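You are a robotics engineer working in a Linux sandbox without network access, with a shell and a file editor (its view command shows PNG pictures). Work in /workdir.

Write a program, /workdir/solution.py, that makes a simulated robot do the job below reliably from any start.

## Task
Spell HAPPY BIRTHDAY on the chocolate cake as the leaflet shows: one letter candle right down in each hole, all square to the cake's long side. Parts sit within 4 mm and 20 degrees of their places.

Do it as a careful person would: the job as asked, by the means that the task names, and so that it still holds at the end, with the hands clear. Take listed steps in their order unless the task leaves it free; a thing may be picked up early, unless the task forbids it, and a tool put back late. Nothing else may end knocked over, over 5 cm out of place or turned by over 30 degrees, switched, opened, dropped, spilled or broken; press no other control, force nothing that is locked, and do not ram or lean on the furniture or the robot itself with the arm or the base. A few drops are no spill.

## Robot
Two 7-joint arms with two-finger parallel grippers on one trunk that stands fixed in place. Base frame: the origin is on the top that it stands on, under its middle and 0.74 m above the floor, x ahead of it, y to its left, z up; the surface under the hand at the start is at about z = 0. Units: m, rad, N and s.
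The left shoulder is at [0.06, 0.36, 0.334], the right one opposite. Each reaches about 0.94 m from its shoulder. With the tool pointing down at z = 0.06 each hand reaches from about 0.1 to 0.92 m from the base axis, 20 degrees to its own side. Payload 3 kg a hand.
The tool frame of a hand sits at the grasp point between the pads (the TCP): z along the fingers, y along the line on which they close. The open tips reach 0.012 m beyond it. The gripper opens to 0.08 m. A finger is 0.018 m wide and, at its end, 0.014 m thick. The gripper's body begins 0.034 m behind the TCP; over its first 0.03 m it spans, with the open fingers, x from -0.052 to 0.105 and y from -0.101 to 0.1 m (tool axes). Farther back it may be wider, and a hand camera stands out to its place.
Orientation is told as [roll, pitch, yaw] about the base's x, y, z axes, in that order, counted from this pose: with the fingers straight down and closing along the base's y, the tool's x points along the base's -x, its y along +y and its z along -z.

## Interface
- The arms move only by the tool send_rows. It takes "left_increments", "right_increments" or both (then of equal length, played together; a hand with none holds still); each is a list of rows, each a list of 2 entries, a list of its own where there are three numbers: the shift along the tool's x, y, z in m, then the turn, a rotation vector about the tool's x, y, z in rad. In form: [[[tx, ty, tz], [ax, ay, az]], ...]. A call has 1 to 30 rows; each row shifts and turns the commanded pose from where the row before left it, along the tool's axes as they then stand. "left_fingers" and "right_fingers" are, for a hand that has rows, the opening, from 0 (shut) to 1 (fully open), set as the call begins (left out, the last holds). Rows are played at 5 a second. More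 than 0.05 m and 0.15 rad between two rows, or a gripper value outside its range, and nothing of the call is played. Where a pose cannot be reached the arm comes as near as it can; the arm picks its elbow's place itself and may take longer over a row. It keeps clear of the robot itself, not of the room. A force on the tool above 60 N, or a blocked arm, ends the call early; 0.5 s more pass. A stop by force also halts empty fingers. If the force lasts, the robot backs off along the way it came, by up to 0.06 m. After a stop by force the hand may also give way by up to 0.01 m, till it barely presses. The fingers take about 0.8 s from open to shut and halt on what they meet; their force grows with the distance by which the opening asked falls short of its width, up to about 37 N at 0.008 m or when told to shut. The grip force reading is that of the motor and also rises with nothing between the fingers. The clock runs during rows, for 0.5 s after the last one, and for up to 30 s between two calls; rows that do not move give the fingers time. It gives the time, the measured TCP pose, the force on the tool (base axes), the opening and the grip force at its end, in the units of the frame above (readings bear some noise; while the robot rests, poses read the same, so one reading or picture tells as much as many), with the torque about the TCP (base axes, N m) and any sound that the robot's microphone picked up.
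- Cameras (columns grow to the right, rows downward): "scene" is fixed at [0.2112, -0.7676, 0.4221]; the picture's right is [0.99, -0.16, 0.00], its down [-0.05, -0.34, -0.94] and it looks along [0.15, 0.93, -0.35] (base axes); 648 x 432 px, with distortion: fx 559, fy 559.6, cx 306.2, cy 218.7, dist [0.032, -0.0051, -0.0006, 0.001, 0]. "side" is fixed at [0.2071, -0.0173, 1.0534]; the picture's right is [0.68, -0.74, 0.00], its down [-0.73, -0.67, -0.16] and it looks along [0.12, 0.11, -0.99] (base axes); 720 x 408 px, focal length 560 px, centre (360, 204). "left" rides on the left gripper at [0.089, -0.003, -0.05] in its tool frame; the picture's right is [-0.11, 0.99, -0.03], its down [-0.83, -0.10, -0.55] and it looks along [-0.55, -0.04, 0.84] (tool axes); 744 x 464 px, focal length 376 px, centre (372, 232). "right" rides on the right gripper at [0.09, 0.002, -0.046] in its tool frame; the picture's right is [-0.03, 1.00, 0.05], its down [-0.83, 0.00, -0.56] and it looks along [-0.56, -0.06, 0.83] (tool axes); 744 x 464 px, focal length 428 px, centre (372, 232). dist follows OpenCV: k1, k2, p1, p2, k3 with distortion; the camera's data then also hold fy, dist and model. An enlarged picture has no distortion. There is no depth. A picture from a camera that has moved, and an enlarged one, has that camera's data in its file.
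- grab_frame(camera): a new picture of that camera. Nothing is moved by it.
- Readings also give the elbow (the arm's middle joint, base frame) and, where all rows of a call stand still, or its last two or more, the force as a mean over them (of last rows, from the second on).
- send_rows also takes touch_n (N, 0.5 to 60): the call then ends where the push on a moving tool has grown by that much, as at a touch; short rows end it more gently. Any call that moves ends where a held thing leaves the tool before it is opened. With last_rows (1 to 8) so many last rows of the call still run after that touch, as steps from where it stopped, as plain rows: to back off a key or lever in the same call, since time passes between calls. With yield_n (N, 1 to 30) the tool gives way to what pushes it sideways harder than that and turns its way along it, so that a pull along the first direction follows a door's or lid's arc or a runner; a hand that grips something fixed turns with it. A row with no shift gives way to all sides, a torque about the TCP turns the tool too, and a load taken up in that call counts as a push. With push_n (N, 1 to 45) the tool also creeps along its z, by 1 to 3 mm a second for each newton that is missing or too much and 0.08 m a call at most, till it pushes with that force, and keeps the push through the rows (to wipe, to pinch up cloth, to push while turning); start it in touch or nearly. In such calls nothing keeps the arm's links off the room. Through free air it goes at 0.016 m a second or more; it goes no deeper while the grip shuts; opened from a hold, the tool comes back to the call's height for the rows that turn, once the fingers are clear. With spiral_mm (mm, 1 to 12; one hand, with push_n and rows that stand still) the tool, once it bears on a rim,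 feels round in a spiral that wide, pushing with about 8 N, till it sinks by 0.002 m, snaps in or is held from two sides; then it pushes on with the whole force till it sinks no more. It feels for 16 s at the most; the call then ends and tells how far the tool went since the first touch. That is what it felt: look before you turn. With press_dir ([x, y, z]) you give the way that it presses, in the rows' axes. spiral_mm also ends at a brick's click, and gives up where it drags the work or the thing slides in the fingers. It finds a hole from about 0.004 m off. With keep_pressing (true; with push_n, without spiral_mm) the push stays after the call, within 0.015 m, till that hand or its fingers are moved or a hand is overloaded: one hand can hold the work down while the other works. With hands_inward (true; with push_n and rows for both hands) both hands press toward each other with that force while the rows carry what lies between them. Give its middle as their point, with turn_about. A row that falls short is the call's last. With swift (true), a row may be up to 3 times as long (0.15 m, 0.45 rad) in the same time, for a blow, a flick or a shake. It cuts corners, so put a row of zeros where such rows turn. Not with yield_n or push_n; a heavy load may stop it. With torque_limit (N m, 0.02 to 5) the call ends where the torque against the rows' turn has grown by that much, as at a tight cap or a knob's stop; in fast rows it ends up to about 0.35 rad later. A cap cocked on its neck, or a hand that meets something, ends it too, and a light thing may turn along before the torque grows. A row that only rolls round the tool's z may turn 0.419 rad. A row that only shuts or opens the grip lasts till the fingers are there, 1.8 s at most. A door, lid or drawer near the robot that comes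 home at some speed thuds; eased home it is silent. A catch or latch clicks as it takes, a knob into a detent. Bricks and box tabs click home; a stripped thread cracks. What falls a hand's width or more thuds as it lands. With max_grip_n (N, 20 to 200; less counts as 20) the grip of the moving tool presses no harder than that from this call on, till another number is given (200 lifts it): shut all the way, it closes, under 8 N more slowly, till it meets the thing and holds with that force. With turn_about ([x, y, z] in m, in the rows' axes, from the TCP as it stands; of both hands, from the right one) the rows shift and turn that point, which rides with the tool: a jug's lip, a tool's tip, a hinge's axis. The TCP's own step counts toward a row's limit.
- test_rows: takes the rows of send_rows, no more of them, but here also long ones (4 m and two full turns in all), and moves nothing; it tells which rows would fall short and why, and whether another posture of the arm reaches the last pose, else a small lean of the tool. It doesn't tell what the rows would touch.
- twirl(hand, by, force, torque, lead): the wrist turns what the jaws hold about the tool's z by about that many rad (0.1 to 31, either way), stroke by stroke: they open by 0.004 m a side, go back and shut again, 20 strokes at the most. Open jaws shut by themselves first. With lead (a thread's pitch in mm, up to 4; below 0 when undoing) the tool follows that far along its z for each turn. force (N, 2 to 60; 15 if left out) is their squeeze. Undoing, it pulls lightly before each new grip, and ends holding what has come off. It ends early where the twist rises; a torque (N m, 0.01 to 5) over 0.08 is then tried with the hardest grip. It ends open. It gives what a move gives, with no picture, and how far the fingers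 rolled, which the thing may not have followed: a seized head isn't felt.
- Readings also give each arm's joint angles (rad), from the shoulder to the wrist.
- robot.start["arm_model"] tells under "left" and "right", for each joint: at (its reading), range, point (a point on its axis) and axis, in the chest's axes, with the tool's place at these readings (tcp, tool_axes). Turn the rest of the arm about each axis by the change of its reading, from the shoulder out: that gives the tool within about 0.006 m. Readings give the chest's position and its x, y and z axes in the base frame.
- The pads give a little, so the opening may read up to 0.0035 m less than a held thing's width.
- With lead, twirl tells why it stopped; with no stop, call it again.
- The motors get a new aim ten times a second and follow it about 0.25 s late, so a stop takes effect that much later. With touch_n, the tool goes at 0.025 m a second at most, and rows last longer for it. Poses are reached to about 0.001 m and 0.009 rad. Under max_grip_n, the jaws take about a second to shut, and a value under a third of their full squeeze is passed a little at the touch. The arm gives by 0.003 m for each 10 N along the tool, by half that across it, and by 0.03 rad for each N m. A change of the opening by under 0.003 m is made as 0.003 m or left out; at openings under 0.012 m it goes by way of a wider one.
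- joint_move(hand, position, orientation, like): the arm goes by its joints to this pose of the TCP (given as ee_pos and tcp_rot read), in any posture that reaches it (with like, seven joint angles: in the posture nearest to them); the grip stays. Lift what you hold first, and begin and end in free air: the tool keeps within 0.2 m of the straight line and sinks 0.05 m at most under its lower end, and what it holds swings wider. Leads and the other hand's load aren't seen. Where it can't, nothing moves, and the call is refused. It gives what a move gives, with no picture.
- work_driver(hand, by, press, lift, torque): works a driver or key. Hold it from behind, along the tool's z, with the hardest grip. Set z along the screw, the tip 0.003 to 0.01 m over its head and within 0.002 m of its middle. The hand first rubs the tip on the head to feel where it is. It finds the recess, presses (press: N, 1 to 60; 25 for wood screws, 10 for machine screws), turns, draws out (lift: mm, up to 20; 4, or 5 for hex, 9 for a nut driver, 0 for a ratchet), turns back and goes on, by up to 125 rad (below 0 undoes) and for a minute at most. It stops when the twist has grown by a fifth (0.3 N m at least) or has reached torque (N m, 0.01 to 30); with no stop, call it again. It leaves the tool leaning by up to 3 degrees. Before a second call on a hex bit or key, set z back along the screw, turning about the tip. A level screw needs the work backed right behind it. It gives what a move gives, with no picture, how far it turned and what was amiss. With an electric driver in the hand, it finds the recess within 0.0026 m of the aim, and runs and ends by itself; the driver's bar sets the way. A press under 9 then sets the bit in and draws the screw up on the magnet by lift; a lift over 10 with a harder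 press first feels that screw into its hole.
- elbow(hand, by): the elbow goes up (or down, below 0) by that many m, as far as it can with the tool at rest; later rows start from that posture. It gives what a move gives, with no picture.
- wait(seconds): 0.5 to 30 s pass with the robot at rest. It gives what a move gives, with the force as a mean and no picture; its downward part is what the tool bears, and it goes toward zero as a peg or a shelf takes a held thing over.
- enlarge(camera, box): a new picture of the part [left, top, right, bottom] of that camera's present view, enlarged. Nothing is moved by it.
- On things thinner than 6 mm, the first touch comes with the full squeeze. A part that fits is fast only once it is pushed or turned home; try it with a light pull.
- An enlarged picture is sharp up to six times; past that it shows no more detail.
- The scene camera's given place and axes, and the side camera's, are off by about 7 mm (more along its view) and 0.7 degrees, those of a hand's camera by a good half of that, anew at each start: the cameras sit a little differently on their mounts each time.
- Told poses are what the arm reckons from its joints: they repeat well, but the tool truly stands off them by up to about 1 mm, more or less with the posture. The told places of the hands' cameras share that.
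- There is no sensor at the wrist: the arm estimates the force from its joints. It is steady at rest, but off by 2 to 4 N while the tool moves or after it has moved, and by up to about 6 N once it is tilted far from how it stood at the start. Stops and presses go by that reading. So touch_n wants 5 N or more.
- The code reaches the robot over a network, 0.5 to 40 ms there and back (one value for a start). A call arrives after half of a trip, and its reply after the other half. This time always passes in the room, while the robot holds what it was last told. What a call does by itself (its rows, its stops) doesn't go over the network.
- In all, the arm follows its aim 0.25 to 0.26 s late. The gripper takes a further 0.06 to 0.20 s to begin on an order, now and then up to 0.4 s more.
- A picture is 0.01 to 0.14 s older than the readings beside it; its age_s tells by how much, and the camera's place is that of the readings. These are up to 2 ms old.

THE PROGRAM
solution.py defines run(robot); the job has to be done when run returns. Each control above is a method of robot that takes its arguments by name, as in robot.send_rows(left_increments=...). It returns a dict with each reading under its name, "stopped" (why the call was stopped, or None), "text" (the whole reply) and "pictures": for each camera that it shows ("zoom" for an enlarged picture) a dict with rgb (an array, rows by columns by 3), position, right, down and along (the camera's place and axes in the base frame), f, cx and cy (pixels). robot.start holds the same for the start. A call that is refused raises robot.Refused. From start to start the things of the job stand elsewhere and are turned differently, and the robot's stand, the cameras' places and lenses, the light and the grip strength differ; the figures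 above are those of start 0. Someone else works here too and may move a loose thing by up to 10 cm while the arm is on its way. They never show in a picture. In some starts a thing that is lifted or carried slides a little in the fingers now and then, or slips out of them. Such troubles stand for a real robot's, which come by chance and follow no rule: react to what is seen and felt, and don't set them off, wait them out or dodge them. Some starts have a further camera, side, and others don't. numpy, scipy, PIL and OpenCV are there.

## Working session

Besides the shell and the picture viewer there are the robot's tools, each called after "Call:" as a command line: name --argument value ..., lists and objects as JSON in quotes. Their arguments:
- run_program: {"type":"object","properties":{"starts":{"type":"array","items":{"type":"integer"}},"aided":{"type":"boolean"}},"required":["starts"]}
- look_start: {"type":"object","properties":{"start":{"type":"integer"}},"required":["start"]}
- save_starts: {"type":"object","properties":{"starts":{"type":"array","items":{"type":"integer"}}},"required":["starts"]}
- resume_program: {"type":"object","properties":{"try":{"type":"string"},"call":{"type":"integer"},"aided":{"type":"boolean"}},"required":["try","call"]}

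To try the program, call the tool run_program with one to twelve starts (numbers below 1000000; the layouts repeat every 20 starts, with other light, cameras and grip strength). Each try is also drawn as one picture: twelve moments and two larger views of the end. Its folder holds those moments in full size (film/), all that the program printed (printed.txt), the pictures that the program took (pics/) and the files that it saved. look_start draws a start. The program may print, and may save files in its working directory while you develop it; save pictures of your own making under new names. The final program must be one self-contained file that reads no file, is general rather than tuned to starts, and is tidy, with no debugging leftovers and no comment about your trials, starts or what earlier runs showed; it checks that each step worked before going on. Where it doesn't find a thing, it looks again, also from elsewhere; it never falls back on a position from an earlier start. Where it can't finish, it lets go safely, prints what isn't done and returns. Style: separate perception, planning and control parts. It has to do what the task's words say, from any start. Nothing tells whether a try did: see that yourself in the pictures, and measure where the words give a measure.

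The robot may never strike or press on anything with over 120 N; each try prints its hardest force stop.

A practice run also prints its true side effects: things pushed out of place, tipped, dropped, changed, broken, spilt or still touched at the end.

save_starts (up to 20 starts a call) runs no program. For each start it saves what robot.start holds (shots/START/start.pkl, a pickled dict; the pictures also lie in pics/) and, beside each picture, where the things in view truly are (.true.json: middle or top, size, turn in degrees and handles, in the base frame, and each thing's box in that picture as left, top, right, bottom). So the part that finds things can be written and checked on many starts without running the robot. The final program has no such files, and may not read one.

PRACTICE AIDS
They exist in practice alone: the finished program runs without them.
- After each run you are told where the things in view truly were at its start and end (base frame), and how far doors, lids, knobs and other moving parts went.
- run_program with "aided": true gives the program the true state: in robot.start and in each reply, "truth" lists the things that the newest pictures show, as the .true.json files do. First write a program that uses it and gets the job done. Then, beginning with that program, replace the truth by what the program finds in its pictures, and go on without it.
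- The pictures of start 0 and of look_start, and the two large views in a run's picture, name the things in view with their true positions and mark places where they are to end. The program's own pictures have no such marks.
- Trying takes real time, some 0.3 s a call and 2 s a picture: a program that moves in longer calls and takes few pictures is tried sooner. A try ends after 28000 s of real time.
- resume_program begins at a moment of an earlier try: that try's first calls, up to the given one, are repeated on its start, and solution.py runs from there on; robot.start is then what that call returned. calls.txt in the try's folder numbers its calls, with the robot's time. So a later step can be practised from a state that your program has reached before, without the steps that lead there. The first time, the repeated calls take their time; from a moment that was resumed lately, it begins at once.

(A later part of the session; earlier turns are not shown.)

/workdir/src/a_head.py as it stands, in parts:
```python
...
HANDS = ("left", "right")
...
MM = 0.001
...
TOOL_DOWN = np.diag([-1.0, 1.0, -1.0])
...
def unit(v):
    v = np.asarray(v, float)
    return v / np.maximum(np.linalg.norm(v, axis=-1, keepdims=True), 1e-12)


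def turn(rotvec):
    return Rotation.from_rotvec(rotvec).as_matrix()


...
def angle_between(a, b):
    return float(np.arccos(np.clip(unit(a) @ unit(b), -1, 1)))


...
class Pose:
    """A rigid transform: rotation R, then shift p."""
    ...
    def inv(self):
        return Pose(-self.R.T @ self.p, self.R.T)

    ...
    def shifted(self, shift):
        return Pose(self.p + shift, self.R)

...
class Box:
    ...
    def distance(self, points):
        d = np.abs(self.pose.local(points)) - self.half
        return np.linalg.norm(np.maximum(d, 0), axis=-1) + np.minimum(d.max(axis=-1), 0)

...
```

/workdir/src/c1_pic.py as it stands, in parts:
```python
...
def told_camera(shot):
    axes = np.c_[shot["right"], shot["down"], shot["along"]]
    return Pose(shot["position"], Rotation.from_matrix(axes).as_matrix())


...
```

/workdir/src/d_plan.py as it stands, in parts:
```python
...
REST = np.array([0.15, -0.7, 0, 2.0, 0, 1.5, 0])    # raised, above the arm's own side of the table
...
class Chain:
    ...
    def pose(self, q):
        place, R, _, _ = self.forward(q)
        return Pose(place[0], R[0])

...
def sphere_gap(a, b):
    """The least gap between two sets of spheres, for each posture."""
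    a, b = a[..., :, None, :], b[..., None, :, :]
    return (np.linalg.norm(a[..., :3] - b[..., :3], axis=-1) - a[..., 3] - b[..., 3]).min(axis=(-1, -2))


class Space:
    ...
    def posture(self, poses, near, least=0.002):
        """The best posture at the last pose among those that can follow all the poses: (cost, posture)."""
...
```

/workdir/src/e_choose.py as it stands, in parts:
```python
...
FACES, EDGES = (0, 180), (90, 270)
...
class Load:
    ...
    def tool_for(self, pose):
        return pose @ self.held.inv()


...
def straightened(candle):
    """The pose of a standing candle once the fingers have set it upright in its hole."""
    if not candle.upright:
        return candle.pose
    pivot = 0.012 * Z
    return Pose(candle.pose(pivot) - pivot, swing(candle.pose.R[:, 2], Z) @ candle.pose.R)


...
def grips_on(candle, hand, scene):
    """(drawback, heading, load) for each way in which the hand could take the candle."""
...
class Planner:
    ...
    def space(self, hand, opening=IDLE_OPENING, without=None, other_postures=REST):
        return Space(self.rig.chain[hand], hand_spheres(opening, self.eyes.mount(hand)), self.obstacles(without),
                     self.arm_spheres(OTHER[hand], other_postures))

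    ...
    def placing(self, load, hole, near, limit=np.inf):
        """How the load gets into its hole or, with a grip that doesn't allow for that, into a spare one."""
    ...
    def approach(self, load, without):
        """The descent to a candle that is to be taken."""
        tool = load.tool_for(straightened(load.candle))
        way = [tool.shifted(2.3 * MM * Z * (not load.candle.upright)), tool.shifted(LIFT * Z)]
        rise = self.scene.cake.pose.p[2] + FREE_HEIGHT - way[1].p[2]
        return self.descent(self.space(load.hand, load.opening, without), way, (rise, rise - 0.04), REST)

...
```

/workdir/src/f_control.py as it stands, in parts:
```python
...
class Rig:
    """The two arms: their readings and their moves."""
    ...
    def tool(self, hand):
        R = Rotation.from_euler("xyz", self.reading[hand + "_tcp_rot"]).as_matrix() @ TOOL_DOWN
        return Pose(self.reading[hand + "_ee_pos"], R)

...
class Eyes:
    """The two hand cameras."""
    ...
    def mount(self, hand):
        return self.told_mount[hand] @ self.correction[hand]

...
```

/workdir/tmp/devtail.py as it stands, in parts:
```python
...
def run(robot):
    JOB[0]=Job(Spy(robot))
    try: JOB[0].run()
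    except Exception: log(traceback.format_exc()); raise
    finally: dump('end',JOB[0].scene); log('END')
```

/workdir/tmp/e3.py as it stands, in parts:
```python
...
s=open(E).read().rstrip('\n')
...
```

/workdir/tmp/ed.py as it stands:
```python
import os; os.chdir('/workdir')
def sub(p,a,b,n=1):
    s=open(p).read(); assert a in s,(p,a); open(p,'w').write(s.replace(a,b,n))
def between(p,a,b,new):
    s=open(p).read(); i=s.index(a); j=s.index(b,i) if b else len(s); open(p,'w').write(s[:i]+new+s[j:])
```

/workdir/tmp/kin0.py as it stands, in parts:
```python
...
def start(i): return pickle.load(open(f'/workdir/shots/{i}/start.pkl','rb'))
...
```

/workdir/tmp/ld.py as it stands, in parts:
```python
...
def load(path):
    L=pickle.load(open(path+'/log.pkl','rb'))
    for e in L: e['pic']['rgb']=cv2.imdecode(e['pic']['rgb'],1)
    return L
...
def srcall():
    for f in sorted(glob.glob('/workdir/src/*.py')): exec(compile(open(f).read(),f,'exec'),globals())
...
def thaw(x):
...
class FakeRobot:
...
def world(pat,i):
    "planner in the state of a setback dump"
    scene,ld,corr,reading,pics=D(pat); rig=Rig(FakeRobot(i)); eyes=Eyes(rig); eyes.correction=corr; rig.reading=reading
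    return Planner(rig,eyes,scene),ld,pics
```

Call:
run_program --starts '[208,300,304,229]'

```text
start 208: the program ran to its end; ended at 1512 s after 921 calls; force stops 0; side effects: none; picture: runs/032_start208/film.png
truly, at the start (base frame, m): chocolate sheet cake middle [0.347, -0.054, 0.026], turned -82.0 degrees; letter h candle middle [0.347, -0.375, 0.026], turned -107.0 degrees; letter a candle middle [0.408, 0.219, 0.026], turned -108.0 degrees; letter p candle middle [0.278, -0.36, 0.026], turned -111.0 degrees; letter p candle middle [0.341, 0.243, 0.026], turned -119.0 degrees; letter y candle middle [0.446, 0.325, 0.026], turned -122.0 degrees; letter b candle middle [0.273, 0.268, 0.026], turned -105.0 degrees; letter i candle middle [0.338, -0.43, 0.026], turned -106.0 degrees; letter r candle middle [0.217, -0.29, 0.026], turned -104.0 degrees; letter t candle middle [0.361, 0.295, 0.026], turned 80.0 degrees; letter h candle middle [0.379, 0.349, 0.026], turned -112.0 degrees; letter d candle middle [0.358, -0.317, 0.026], turned -89.0 degrees; letter a candle middle [0.286, -0.303, 0.026], turned -93.0 degrees; letter y candle middle [0.428, 0.273, 0.026], turned 64.0 degrees; birthday greeting leaflet middle [0.604, -0.021, 0.123], turned -92.0 degrees; small candle stand middle [0.277, -0.361, 0.003], turned -101.0 degrees
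truly, at the end (base frame, m): chocolate sheet cake middle [0.346, -0.054, 0.026], turned -82.0 degrees; letter h candle middle [0.318, -0.073, 0.061], turned -82.0 degrees; letter a candle middle [0.372, -0.022, 0.061], turned -82.0 degrees; letter p candle middle [0.381, -0.077, 0.061], turned -83.0 degrees; letter p candle middle [0.376, -0.048, 0.061], turned -82.0 degrees; letter y candle middle [0.386, -0.107, 0.061], turned -82.0 degrees; letter b candle middle [0.301, 0.042, 0.061], turned -82.0 degrees; letter i candle middle [0.306, 0.012, 0.061], turned -81.0 degrees; letter r candle middle [0.309, -0.015, 0.061], turned -80.0 degrees; letter t candle middle [0.314, -0.045, 0.061], turned 99.0 degrees; letter h candle middle [0.368, 0.007, 0.061], turned -81.0 degrees; letter d candle middle [0.322, -0.1, 0.061], turned -81.0 degrees; letter a candle middle [0.326, -0.13, 0.061], turned -82.0 degrees; letter y candle middle [0.33, -0.158, 0.061], turned 98.0 degrees
Setback: the cake is no longer where it was
Setback: the cake is no longer where it was
Setback: the B is no longer where it was
Setback: the right arm can't get down to the I
Setback: the cake is no longer where it was
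Setback: the T is no longer where it was
Setback: the cake is no longer where it was
Setback: the cake is no longer where it was
HAPPY BIRTHDAY stands on the cake.

start 300: the program ran to its end; ended at 1271 s after 799 calls; force stops 0; side effects: none; picture: runs/032_start300/film.png
truly, at the start (base frame, m): chocolate sheet cake middle [0.383, 0.068, 0.037], turned -81.0 degrees; letter h candle middle [0.397, -0.239, 0.038], turned -90.0 degrees; letter a candle middle [0.412, 0.288, 0.038], turned -88.0 degrees; letter p candle middle [0.323, -0.245, 0.038], turned -94.0 degrees; letter p candle middle [0.337, 0.288, 0.038], turned -89.0 degrees; letter y candle middle [0.412, 0.407, 0.038], turned -102.0 degrees; letter b candle middle [0.26, 0.288, 0.038], turned -85.0 degrees; letter i candle middle [0.405, -0.297, 0.038], turned -70.0 degrees; letter r candle middle [0.24, -0.193, 0.038], turned -87.0 degrees; letter t candle middle [0.413, 0.348, 0.038], turned -95.0 degrees; letter h candle middle [0.336, 0.407, 0.038], turned -92.0 degrees; letter d candle middle [0.39, -0.176, 0.038], turned -73.0 degrees; letter a candle middle [0.314, -0.185, 0.038], turned -64.0 degrees; letter y candle middle [0.337, 0.346, 0.038], turned -81.0 degrees; birthday greeting leaflet middle [0.609, 0.072, 0.133], turned -84.0 degrees; large candle stand middle [0.337, 0.348, 0.013], turned -90.0 degrees
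truly, at the end (base frame, m): chocolate sheet cake middle [0.383, 0.068, 0.037], turned -81.0 degrees; letter h candle middle [0.406, 0.133, 0.074], turned -81.0 degrees; letter a candle middle [0.363, -0.011, 0.074], turned -82.0 degrees; letter p candle middle [0.416, 0.074, 0.074], turned -81.0 degrees; letter p candle middle [0.419, 0.044, 0.074], turned -82.0 degrees; letter y candle middle [0.424, 0.014, 0.074], turned -81.0 degrees; letter b candle middle [0.335, 0.169, 0.074], turned -80.0 degrees; letter i candle middle [0.339, 0.139, 0.074], turned -82.0 degrees; letter r candle middle [0.344, 0.109, 0.074], turned -80.0 degrees; letter t candle middle [0.348, 0.079, 0.074], turned -81.0 degrees; letter h candle middle [0.353, 0.047, 0.074], turned -81.0 degrees; letter d candle middle [0.359, 0.017, 0.074], turned -81.0 degrees; letter a candle middle [0.411, 0.104, 0.074], turned -81.0 degrees; letter y candle middle [0.368, -0.041, 0.074], turned -82.0 degrees
Setback: the cake is no longer where it was
Setback: the cake is no longer where it was
Setback: the I is no longer where it was
Setback: the cake is no longer where it was
Setback: the T is no longer where it was
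Setback: the cake is no longer where it was
Setback: the cake is no longer where it was
HAPPY BIRTHDAY stands on the cake.

start 304: the program ran to its end; ended at 1302 s after 824 calls; force stops 0; side effects: none; picture: runs/032_start304/film.png
truly, at the start (base frame, m): chocolate sheet cake middle [0.384, -0.062, 0.032], turned 101.0 degrees; letter h candle middle [0.44, -0.345, 0.033], turned -76.0 degrees; letter a candle middle [0.44, 0.266, 0.033], turned -78.0 degrees; letter p candle middle [0.371, -0.368, 0.033], turned -71.0 degrees; letter p candle middle [0.368, 0.254, 0.033], turned -89.0 degrees; letter y candle middle [0.421, 0.383, 0.033], turned -92.0 degrees; letter b candle middle [0.293, 0.24, 0.033], turned -75.0 degrees; letter i candle middle [0.46, -0.399, 0.033], turned -69.0 degrees; letter r candle middle [0.279, -0.338, 0.033], turned -75.0 degrees; letter t candle middle [0.429, 0.326, 0.033], turned -85.0 degrees; letter h candle middle [0.345, 0.369, 0.033], turned -82.0 degrees; letter d candle middle [0.419, -0.286, 0.033], turned -58.0 degrees; letter a candle middle [0.35, -0.312, 0.033], turned -41.0 degrees; letter y candle middle [0.358, 0.311, 0.033], turned -71.0 degrees; birthday greeting leaflet middle [0.626, -0.073, 0.128], turned -88.0 degrees; small candle stand middle [0.371, -0.369, 0.008], turned -70.0 degrees
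truly, at the end (base frame, m): chocolate sheet cake middle [0.384, -0.062, 0.032], turned 101.0 degrees; letter h candle middle [0.363, -0.127, 0.069], turned 101.0 degrees; letter a candle middle [0.358, -0.098, 0.069], turned 101.0 degrees; letter p candle middle [0.346, -0.039, 0.069], turned 101.0 degrees; letter p candle middle [0.352, -0.069, 0.069], turned 101.0 degrees; letter y candle middle [0.341, -0.008, 0.069], turned 101.0 degrees; letter b candle middle [0.435, -0.16, 0.069], turned 100.0 degrees; letter i candle middle [0.429, -0.13, 0.069], turned 101.0 degrees; letter r candle middle [0.423, -0.101, 0.069], turned 100.0 degrees; letter t candle middle [0.419, -0.071, 0.069], turned 101.0 degrees; letter h candle middle [0.411, -0.04, 0.069], turned 101.0 degrees; letter d candle middle [0.407, -0.012, 0.069], turned 101.0 degrees; letter a candle middle [0.401, 0.018, 0.069], turned 100.0 degrees; letter y candle middle [0.395, 0.048, 0.069], turned 101.0 degrees
Setback: the cake is no longer where it was
Setback: the cake is no longer where it was
Setback: the B is no longer where it was
Setback: the cake is no longer where it was
Setback: the T is no longer where it was
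Setback: the cake is no longer where it was
Setback: the cake is no longer where it was
HAPPY BIRTHDAY stands on the cake.

start 229: the program ran to its end; ended at 2298 s after 1380 calls; force stops 0; side effects: candle a12 broken; picture: runs/032_start229/film.png
truly, at the start (base frame, m): chocolate sheet cake middle [0.32, -0.093, 0.036], turned -93.0 degrees; letter h candle middle [0.327, -0.444, 0.037], turned -102.0 degrees; letter a candle middle [0.397, 0.122, 0.037], turned -95.0 degrees; letter p candle middle [0.249, -0.433, 0.037], turned -106.0 degrees; letter p candle middle [0.321, 0.132, 0.037], turned -106.0 degrees; letter y candle middle [0.414, 0.245, 0.037], turned -109.0 degrees; letter b candle middle [0.243, 0.141, 0.037], turned -109.0 degrees; letter i candle middle [0.319, -0.504, 0.037], turned -95.0 degrees; letter r candle middle [0.176, -0.363, 0.037], turned -99.0 degrees; letter t candle middle [0.405, 0.185, 0.037], turned -102.0 degrees; letter h candle middle [0.336, 0.254, 0.037], turned -99.0 degrees; letter d candle middle [0.332, -0.379, 0.037], turned -84.0 degrees; letter a candle middle [0.253, -0.371, 0.037], turned -88.0 degrees; letter y candle middle [0.329, 0.191, 0.037], turned -88.0 degrees; birthday greeting leaflet middle [0.555, -0.182, 0.131], turned -100.0 degrees; small candle stand middle [0.248, -0.435, 0.012], turned -96.0 degrees
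truly, at the end (base frame, m): chocolate sheet cake middle [0.32, -0.093, 0.036], turned -93.0 degrees; letter h candle middle [0.285, -0.106, 0.075], turned -93.0 degrees; letter a candle middle [0.282, -0.169, 0.075], turned -94.0 degrees; letter p candle middle [0.352, -0.125, 0.075], turned -94.0 degrees; letter p candle middle [0.353, -0.093, 0.075], turned -93.0 degrees; letter y candle middle [0.35, -0.158, 0.075], turned -93.0 degrees; letter b candle middle [0.292, 0.02, 0.075], turned -93.0 degrees; letter i candle middle [0.291, -0.012, 0.075], turned -93.0 degrees; letter r candle middle [0.174, -0.363, 0.037], turned -98.0 degrees; letter t candle middle [0.288, -0.076, 0.075], turned -93.0 degrees; letter h candle middle [0.356, -0.033, 0.075], turned -92.0 degrees; letter d candle middle [0.284, -0.137, 0.075], turned -93.0 degrees; letter a candle middle [0.355, -0.064, 0.075], turned -94.0 degrees; letter y candle middle [0.28, -0.201, 0.075], turned -93.0 degrees
Setback: the cake is no longer where it was
Setback: the cake is no longer where it was
Setback: the B is no longer where it was
Setback: no R was found within reach
Setback: no R was found within reach
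Setback: no R was found within reach
Setback: no R was found within reach
Setback: no R was found within reach
Setback: no R was found within reach
Setback: no R was found within reach
Setback: no R was found within reach
Setback: the T is no longer where it was
Setback: the right arm can't get down to the H
Setback: the cake is no longer where it was
Setback: the cake is no longer where it was
Setback: no R was found within reach
Setback: no R was found within reach
Setback: no R was found within reach
Setback: no R was found within reach
Setback: no R was found within reach
Setback: no R was found within reach
Setback: no R was found within reach
Setback: no R was found within reach
Not set: R (place 8)
```

```bash
cd /workdir; F='s/ +/ /g; s/^ ?([0-9]+) [0-9]+ [0-9]+\/ ?[0-9]+/\1/; s/array//g'; grep '!!' runs/032_start229/log.txt | head; sed -E "$F" runs/032_start229/log.txt | grep PICK | cut -c1-70; sed -E "$F" runs/032_start229/log.txt | grep -A9 "PICK 1 A" | cut -c1-170 | head -12;  echo; grep -h "PICK" runs/02[015-7]*/log.txt runs/03[12]*/log.txt | sed -E "$F" | grep -E " w (1[0-9]|2[0-9]) " | sed -E 's/\[[^]]*\]//g' | awk '{print $4,$5,$7,$9}' | sort | uniq -c; sed -n 1,95p src/b_models.py
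```

```text
 110   191   41/ 211    !! send_rows None ['heard: crack']
68 PICK 0 H right [0.334 0.255 0.005] w 9 tilt 0.0 1.08 [ 0.897 0.543 
98 PICK 1 A left [ 0.254 -0.372 0.006] w 27 tilt 24.0 3.26 [ 0.859 1.0
173 PICK 1 A left [ 0.281 -0.201 0.042] w 9 tilt 0.0 1.15 [ 1.174 0.33
206 PICK 2 P right [0.317 0.119 0.005] w 9 tilt 0.0 1.03 [ 0.906 0.183
237 PICK 3 P right [ 0.259 -0.438 0.006] w 26 tilt 24.0 1.78 [ 0.622 -
268 PICK 3 P left [ 0.284 -0.139 0.042] w 9 tilt 0.0 1.09 [ 0.39 0.26 
300 PICK 4 Y left [0.41 0.234 0.004] w 9 tilt 0.0 0.58 [ 0.373 -0.282 
381 PICK 5 B right [0.212 0.131 0.005] w 9 tilt 0.0 1.27 [-0.144 0.913
430 PICK 5 B right [0.241 0.14 0.005] w 9 tilt 0.0 0.89 [-0.034 0.521 
464 PICK 6 I right [ 0.32 -0.505 0.006] w 9 tilt 0.0 1.99 [ 0.569 -1.3
785 PICK 8 T right [0.347 0.24 0.005] w 9 tilt 0.0 0.75 [ 0.857 0.522 
827 PICK 8 T left [0.405 0.184 0.005] w 9 tilt 0.0 0.54 [ 0.483 -0.239
858 PICK 9 H right [ 0.326 -0.443 0.006] w 9 tilt 0.0 3.01 [ 0.613 -1.
863 PICK 9 H right [ 0.326 -0.443 0.006] w 9 tilt 24.0 1.6 [-1.305 -0.
892 PICK 10 D left [ 0.332 -0.38 0.005] w 9 tilt 12.0 1.44 [ 0.827 0.8
977 PICK 11 A right [0.398 0.121 0.005] w 9 tilt 12.0 0.59 [ 1.015 0.3
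1009 PICK 12 Y right [0.327 0.192 0.004] w 9 tilt 12.0 0.73 [ 0.84 0.4
98 PICK 1 A left [ 0.254 -0.372 0.006] w 27 tilt 24.0 3.26 [ 0.859 1.055 0.676 0.976 -0.176 1.347 -1.781]
105 confirm A sup 0.95 [] tip [ 0.3 0.5 -0.1] mid [ 0.1 1.1 -0.1] rot [-0.7 -0.2 0.1] 
107 confirm A sup 0.86 [] tip [-0. 1.8 -0.3] mid [-0.2 1. -0.3] rot [ 1. -0.1 -0.2] 
110 !! send_rows None ['heard: crack']
110 send_ [ 0.26 -0.371 0.088] 0.0236 [-1.3, -0.4, -1.0] []
111 send_ [ 0.257 -0.371 0.194] 0.0236 [-1.0, -0.3, -1.3] []
111 MOVE [-0.002 -0.008 0. ]
112 joint [ 0.263 -0.318 0.232] 0.0236 [-1.9, -1.1, -0.5] []
113 joint [ 0.285 -0.25 0.281] 0.0236 [-1.2, -0.5, -0.5] []
114 joint [ 0.308 -0.119 0.19 ] 0.0236 [-2.4, 0.4, -1.8] []
--
173 PICK 1 A left [ 0.281 -0.201 0.042] w 9 tilt 0.0 1.15 [ 1.174 0.332 0.024 2.003 -0.011 0.807 1.151]

      1 A left 27 12.0
      2 A left 27 24.0
      1 A right 27 24.0
      1 B right 23 0.0
      1 B right 23 12.0
      3 B right 24 12.0
      3 B right 25 12.0
      2 B right 26 12.0
      2 D right 25 0.0
      2 H left 25 34.0
      3 P right 26 24.0
      2 R left 25 12.0
      6 R left 26 34.0
      1 R right 26 60.0
# ======================================================================================
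# Models of the things. Sizes are nominal; one scale, measured on the cake, applies to all.
# ======================================================================================

GREETING = "HAPPYBIRTHDAY"                  # in the order of the leaflet's steps
WORK_CENTRE = np.array([0.35, 0, 0.065])    # the middle of the table in front of the robot, at a cake's height

# Cake frame: origin in the middle of its top, x to the reader's right, y away from the reader.
HOLES = np.array([(30 * (k - 2), 32, 0) for k in range(5)] + [(30 * (k - 3.5), -32, 0) for k in range(8)]) * MM
RING_INNER, RING_OUTER = 2.6 * MM, 5.3 * MM
RING_RIM = 6 * MM * np.array([X, Y, -X, -Y])
BORDER, INSIDE_BORDER = (np.array([(t, side * (75.6 - inset), 0) for t in range(-110, 111, 20) for side in (-1, 1)]
                                  + [(side * (128.7 - inset), t, 0) for t in range(-56, 57, 14) for side in (-1, 1)]) * MM
                         for inset in (0, 9))
CAKE_HEIGHT, CAKE_DEPTH = 66.8 * MM, 24.8 * MM
STAND_HEIGHT, STAND_DEPTH = 26 * MM, 19.5 * MM
LEAFLET_SIZE = (0.42, 0.315)                # at the most

# Candle frame: origin at the spike's tip, z up the spike, x to the reader's right.
SPIKE_LENGTH, SPIKE_RADIUS, POINT_LENGTH, POINT_RADIUS = 30 * MM, 1.7 * MM, 4 * MM, 0.3 * MM
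LETTER_HEIGHT, LETTER_THICKNESS, STROKE_RADIUS = 32 * MM, 9 * MM, 3.5 * MM


def bowl(u, v, width, height):
    return [(u + width * np.sin(t), v + height * np.cos(t)) for t in np.linspace(0, np.pi, 8)]


STEM = [(-9, 0), (-9, 25)]
STROKES = {                                 # middle lines of the strokes, in mm
    "H": [STEM, [(9, 0), (9, 25)], [(-9, 12), (9, 12)]],
    "A": [[(-9.5, 0), (0, 25), (9.5, 0)], [(-7, 6), (7, 6)]],
    "P": [STEM + bowl(2, 18, 7, 7) + [(-9, 11)]],
    "Y": [[(0, 0), (0, 12.5)], [(-9, 25), (0, 12.5), (9, 25)]],
    "B": [STEM + bowl(1, 19, 6, 6) + [(-9, 13)], [(-9, 13)] + bowl(2.5, 6.5, 6.5, 6.5) + [(-9, 0)]],
    "I": [[(0, 0), (0, 25)], [(-5, 0), (5, 0)], [(-5, 25), (5, 25)]],
    "R": [STEM + bowl(2, 18, 7, 7) + [(-9, 11)], [(0, 11), (9, 0)]],
    "T": [[(0, 0), (0, 25)], [(-9, 25), (9, 25)]],
    "D": [STEM + bowl(-2, 12.5, 11, 12.5) + [(-9, 0)]],
}
SYMMETRIC = "HAYIT"                         # these read the same from both sides
WHITE = "D"

# Colours as (log red/green, log blue/green). White counts as grey.
GREY, WOOD, CHOCOLATE = (0.0, 0.0), (0.21, -0.3), (0.32, -0.08)
COLOURS = {"H": (0.47, 0.19), "A": (0.15, -0.85), "P": (-0.45, 0.26), "Y": (-0.5, -0.52), "B": (0.5, -0.62),
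           "I": (0.27, 0.54), "R": (0.92, 0.02), "T": (-0.85, -0.04), "D": GREY}


class Shape:
    """The solid of one letter candle."""

    def __init__(self, letter, scale):
        self.letter, self.scale = letter, scale
        self.radius, self.half_thickness = STROKE_RADIUS * scale, LETTER_THICKNESS * scale / 2
        self.length = (SPIKE_LENGTH + LETTER_HEIGHT) * scale
        self.middle = (SPIKE_LENGTH + LETTER_HEIGHT / 2) * scale * Z
        lines = [np.array([(u * MM, 0, v * MM + SPIKE_LENGTH + STROKE_RADIUS) for u, v in line]) * scale
                 for line in STROKES[letter]]
        self.corners = np.unique(np.vstack(lines), axis=0)
        self.segments = np.array([pair for line in lines for pair in zip(line, line[1:])])
        self.half_width = self.corners[:, 0].max() + self.radius
        circle = np.array([(np.cos(t), 0, np.sin(t)) for t in np.arange(20) * np.pi / 10])
        disc = np.vstack([circle * self.radius + side * self.half_thickness * Y for side in (-1, 1)])
        self.pieces = (self.segments[:, :, None] + disc).reshape(len(self.segments), -1, 3)
        rim = [(corner, normal) for corner in self.corners for normal in circle]
        for a, b in self.segments:
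            count = int(np.linalg.norm(b - a) / (1.1 * MM)) + 1
            rim += [(a + (b - a) * (k + 0.5) / count, side * unit(np.cross(b - a, Y)))
                    for k in range(count) for side in (-1, 1)]
        bases, normals = np.array(rim).transpose(1, 0, 2)
        outer = self.on_outline(bases + self.radius * normals)
        self.rim, self.rim_normals = (bases + self.radius * normals)[outer], normals[outer]

    def on_outline(self, points):
        a, span = self.segments[:, 0], self.segments[:, 1] - self.segments[:, 0]
        t = np.clip(np.sum((points[:, None] - a) * span, -1) / np.sum(span ** 2, -1), 0, 1)
        return np.linalg.norm(points[:, None] - a - t[..., None] * span, axis=-1).min(1) > 0.995 * self.radius

    def letter_edges(self, eye):
        """Points where the letter's surface turns away from the eye, with their outward directions."""
        points, tangents, outward = [], [], []
        for side in (-1, 1):
            rim = self.rim + side * self.half_thickness * Y
            edge = (np.sum((eye - rim) * self.rim_normals, 1) > 0) != (side * eye[1] > self.half_thickness)
            points.append(rim[edge])
            tangents.append(np.cross(self.rim_normals[edge], Y))
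            outward.append(self.rim_normals[edge] + side * Y)
            normals = side * unit(np.cross(eye - self.corners, Y))
            outer = self.on_outline(self.corners + self.radius * normals)
            for depth in np.linspace(-0.8, 0.8, 7) * self.half_thickness:
                points.append((self.corners + self.radius * normals)[outer] + depth * Y)
                tangents.append(np.tile(Y, (outer.sum(), 1)))
                outward.append(normals[outer])
        points = np.vstack(points)
        normals = unit(np.cross(np.vstack(tangents), eye - points))
```

```bash
cd /workdir; ls runs/032_start229/*setback* | tr '\n' ' ' | sed 's/runs.032_start229.//g'; cat > tmp/q.py <<'EOF'
exec(open('/workdir/tmp/ld.py').read()); srcall()
fs=sorted(glob.glob('runs/032_start229/*setback*'))
import json
def world2(run,f,i):
    P,ld,pics=world(f'{run}/{f}',i)
    for h in HANDS:
        j=json.load(open(f'/workdir/runs/{run}/pics/000_{h}.json'))
    return P
P,ld,pics=world(fs[-1][5:],9)
c=[c for c in P.scene.off_cake if c.letter=='R'][0]; print(c.pose.p,len(P.scene.off_cake),[(s.pose.p,s.half) for s in P.scene.stands])
for h in HANDS:
  print(h,P.eyes.mount(h).p)
  sp=P.space(h,0.03,c)
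  for hd in EDGES:
    for t in (-24,-30,-34,-38,-42,48,57,60,63,70):
      for back in (4,8):
        R=turn(np.radians(hd)*Z)@TOOL_DOWN@turn(np.radians(t)*Y)
        g=straightened(c)@Pose((c.shape.length-10*MM)*Z-back*MM*unit(R[:,2]*(X+Y)),R)
        balls=np.c_[g(sp.tool_balls[:,:3]),sp.tool_balls[:,3]]
        gaps=[(b.distance(balls[:,:3])-balls[:,3]).min() for b in sp.boxes]
        cg=min(sphere_gap(balls+sp.column_margins,sp.chain.column),sphere_gap(balls,sp.other_arm)-sp.ARM_MARGIN)
        if cg>-0.003: print(hd,t,back,'box %d %.1f'%(np.argmin(gaps),min(gaps)*1000),'col %.1f'%(cg*1000),'%.1f'%sp.posture([g,g.shifted(0.04*Z)],REST,-0.005)[0])
EOF
python tmp/q.py
```

```text
d0117_setback.pkl d0321_setback.pkl d0393_setback.pkl d0497_setback.pkl d0531_setback.pkl d0569_setback.pkl d0605_setback.pkl d0639_setback.pkl d0677_setback.pkl d0713_setback.pkl d0747_setback.pkl d0791_setback.pkl d0863_setback.pkl d0915_setback.pkl d1034_setback.pkl d1110_setback.pkl d1149_setback.pkl d1184_setback.pkl d1220_setback.pkl d1258_setback.pkl d1293_setback.pkl d1329_setback.pkl d1367_setback.pkl [ 0.1732 -0.3657  0.0055] 1 [(array([0.3272, 0.1924, 0.0116]), array([0.1014, 0.1166, 0.0136])), (array([ 0.2466, -0.4274,  0.0116]), array([0.0983, 0.1067, 0.0136]))]
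left [ 0.0843  0.0043 -0.0476]
90 57 4 box 9 13.7 col 0.3 inf
90 57 8 box 9 13.7 col 4.2 inf
90 60 4 box 9 9.6 col 2.2 inf
90 60 8 box 9 9.6 col 6.0 inf
90 63 4 box 9 5.6 col 2.2 inf
90 63 8 box 9 5.6 col 5.9 inf
90 70 4 box 9 -3.7 col 2.1 inf
90 70 8 box 9 -3.7 col 5.9 inf
270 -30 4 box 9 16.0 col -0.8 6.3
270 -30 8 box 9 16.0 col 3.1 5.9
270 -34 4 box 9 8.3 col 2.7 5.5
270 -34 8 box 9 8.3 col 6.5 5.2
270 -38 4 box 9 0.5 col 2.6 6.2
270 -38 8 box 9 0.5 col 6.4 6.0
270 -42 4 box 9 -7.2 col 2.5 inf
270 -42 8 box 9 -7.2 col 6.3 inf
right [ 0.0886 -0.0066 -0.0455]
90 57 8 box 9 13.7 col 0.5 5.1
90 60 4 box 9 9.6 col 2.4 4.7
90 60 8 box 9 9.6 col 6.3 3.9
90 63 4 box 9 5.6 col 6.2 3.4
90 63 8 box 9 5.6 col 9.9 2.7
90 70 4 box 9 -3.7 col 6.1 3.3
90 70 8 box 9 -3.7 col 9.9 2.8
270 -30 4 box 9 10.0 col -1.8 inf
270 -30 8 box 9 10.0 col 2.1 inf
270 -34 4 box 9 2.0 col 3.5 inf
270 -34 8 box 9 2.0 col 7.4 inf
270 -38 4 box 9 -5.9 col 6.6 inf
270 -38 8 box 9 -5.9 col 10.4 inf
270 -42 4 box 9 -13.8 col 6.5 inf
270 -42 8 box 9 -13.8 col 10.3 inf
```

```bash
cd /workdir; cat >> tmp/ld.py <<'EOF'
def world2(run,f):
    import json
    P,ld,pics=world(f'{run}/{f}',int(run.split('start')[1])%20)
    for h in HANDS:
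        j=json.load(open(f'/workdir/runs/{run}/pics/000_{h}.json')); P.eyes.told_mount[h]=Pose(P.rig.robot.start[h+'_ee_pos'],Rotation.from_euler('xyz',P.rig.robot.start[h+'_tcp_rot']).as_matrix()@TOOL_DOWN).inv()@told_camera(j); P.eyes.lens[h]={**P.eyes.lens[h],'f':j['f']}
    return P,ld,pics
EOF
cat > tmp/q.py <<'EOF'
exec(open('/workdir/tmp/ld.py').read()); srcall()
P,ld,pics=world2('032_start229','d0531_set')
c=[c for c in P.scene.off_cake if c.letter=='R'][0]; print(c.pose.p,len(P.scene.off_cake))
for h in HANDS:
  print(h,P.eyes.mount(h).p,P.eyes.told_mount[h].p)
  for d,hd,l in grips_on(c,h,P.scene):
        sp=P.space(h,l.opening,c); g=l.tool_for(straightened(c))
        balls=np.c_[g(sp.tool_balls[:,:3]),sp.tool_balls[:,3]]
        gaps=[(b.distance(balls[:,:3])-balls[:,3]).min() for b in sp.boxes]
        cg=min(sphere_gap(balls+sp.column_margins,sp.chain.column),sphere_gap(balls,sp.other_arm)-sp.ARM_MARGIN)
        if cg>-0.003:
            a=P.approach(l,c)
            print(hd,round(np.degrees(angle_between(l.held.R[:,2],-Z))),'box %d %.1f'%(np.argmin(gaps),min(gaps)*1000),'col %.1f'%(cg*1000),a.cost,P.placing(l,7,REST).cost)
for i in (0,9,29,49,10,30,50,8,28): 
    e=Eyes(Rig(FakeRobot(i))); print(i,[e.told_mount[h].p for h in HANDS])
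EOF
python tmp/q.py
```

```text
[ 0.1757 -0.3647  0.0054] 6
left [ 0.1254 -0.1062 -0.1109] [ 0.1275 -0.1042 -0.1118]
270 34 box 14 20.4 col 7.6 5.435733167300251 5.118463849885581
90 48 box 9 26.9 col 6.7 inf 6.795206324002459
90 57 box 9 17.4 col 7.5 inf 12.063180231775657
90 60 box 9 13.1 col 7.6 inf 10.832189793051615
90 63 box 20 7.4 col 7.6 inf inf
right [ 0.1083  0.0663 -0.0832] [ 0.1075  0.0726 -0.0858]
270 34 box 19 -25.9 col 8.1 inf 4.562612677658699
90 48 box 9 26.9 col 10.7 3.2282382005150008 6.375975863995094
90 57 box 9 17.4 col 11.5 2.0954090413669206 5.898668726733087
90 60 box 9 13.1 col 11.6 2.1415614315899263 5.789038836069183
90 63 box 20 7.4 col 11.6 inf 5.8152427309861885
0 [array([ 0.0892, -0.0032, -0.0502]), array([ 0.0901,  0.0024, -0.0457])]
9 [array([ 0.0864,  0.0062, -0.0486]), array([ 0.0879, -0.0003, -0.0481])]
29 [array([ 0.0919, -0.0034, -0.0486]), array([ 0.0934, -0.0023, -0.0491])]
49 [array([ 0.0841,  0.0045, -0.0482]), array([ 0.0938,  0.001 , -0.0489])]
10 [array([ 0.0907, -0.0014, -0.0511]), array([ 0.0877, -0.0045, -0.0465])]
30 [array([ 0.0961, -0.0015, -0.0515]), array([ 0.0932,  0.0031, -0.0467])]
50 [array([ 0.0937, -0.001 , -0.0487]), array([ 0.0929, -0.0056, -0.0471])]
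8 [array([ 0.0948,  0.0051, -0.0514]), array([ 0.094 ,  0.0056, -0.0513])]
28 [array([ 0.091 ,  0.0033, -0.0519]), array([ 0.0941, -0.0006, -0.0485])]
```

```bash
cd /workdir; python - <<'EOF'
exec(open('/workdir/tmp/ed.py').read())
between('tmp/ld.py','def world2',None,'''def mounts(run):
    M={}
    for f in sorted(glob.glob(f'/workdir/runs/{run}/d*_locate_held.pkl')):
        c,tool,pics,*_=thaw(pickle.load(open(f,'rb'))); M.setdefault(pics[0].hand,tool.inv()@pics[0].camera)
        if len(M)==2: return M
def world2(run,f):
    P,ld,pics=world(f'{run}/{f}',int(run.split('start')[1])%20)
    P.eyes.told_mount=mounts(run); P.eyes.correction={h:Pose() for h in HANDS}
    return P,ld,pics
''')
EOF
sed -i '/^for i in (0,9/,$d' tmp/q.py; python tmp/q.py
```

```text
[ 0.1757 -0.3647  0.0054] 6
left [ 0.0923  0.0012 -0.0508] [ 0.0923  0.0012 -0.0508]
270 34 box 20 -0.4 col 7.6 inf 5.3177746049468455
90 57 box 9 17.4 col -1.2 inf 10.561188451341916
90 60 box 9 13.1 col 5.3 inf 10.308687281971132
90 63 box 20 7.4 col 7.6 inf inf
right [ 0.0924 -0.0032 -0.0447] [ 0.0924 -0.0032 -0.0447]
270 34 box 9 0.9 col 8.1 inf 6.254539530361321
90 57 box 9 17.4 col -2.2 inf 5.7774698758650995
90 60 box 9 13.1 col 4.0 inf 5.713442569106752
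90 63 box 20 7.4 col 10.2 inf 5.763171763601065
```

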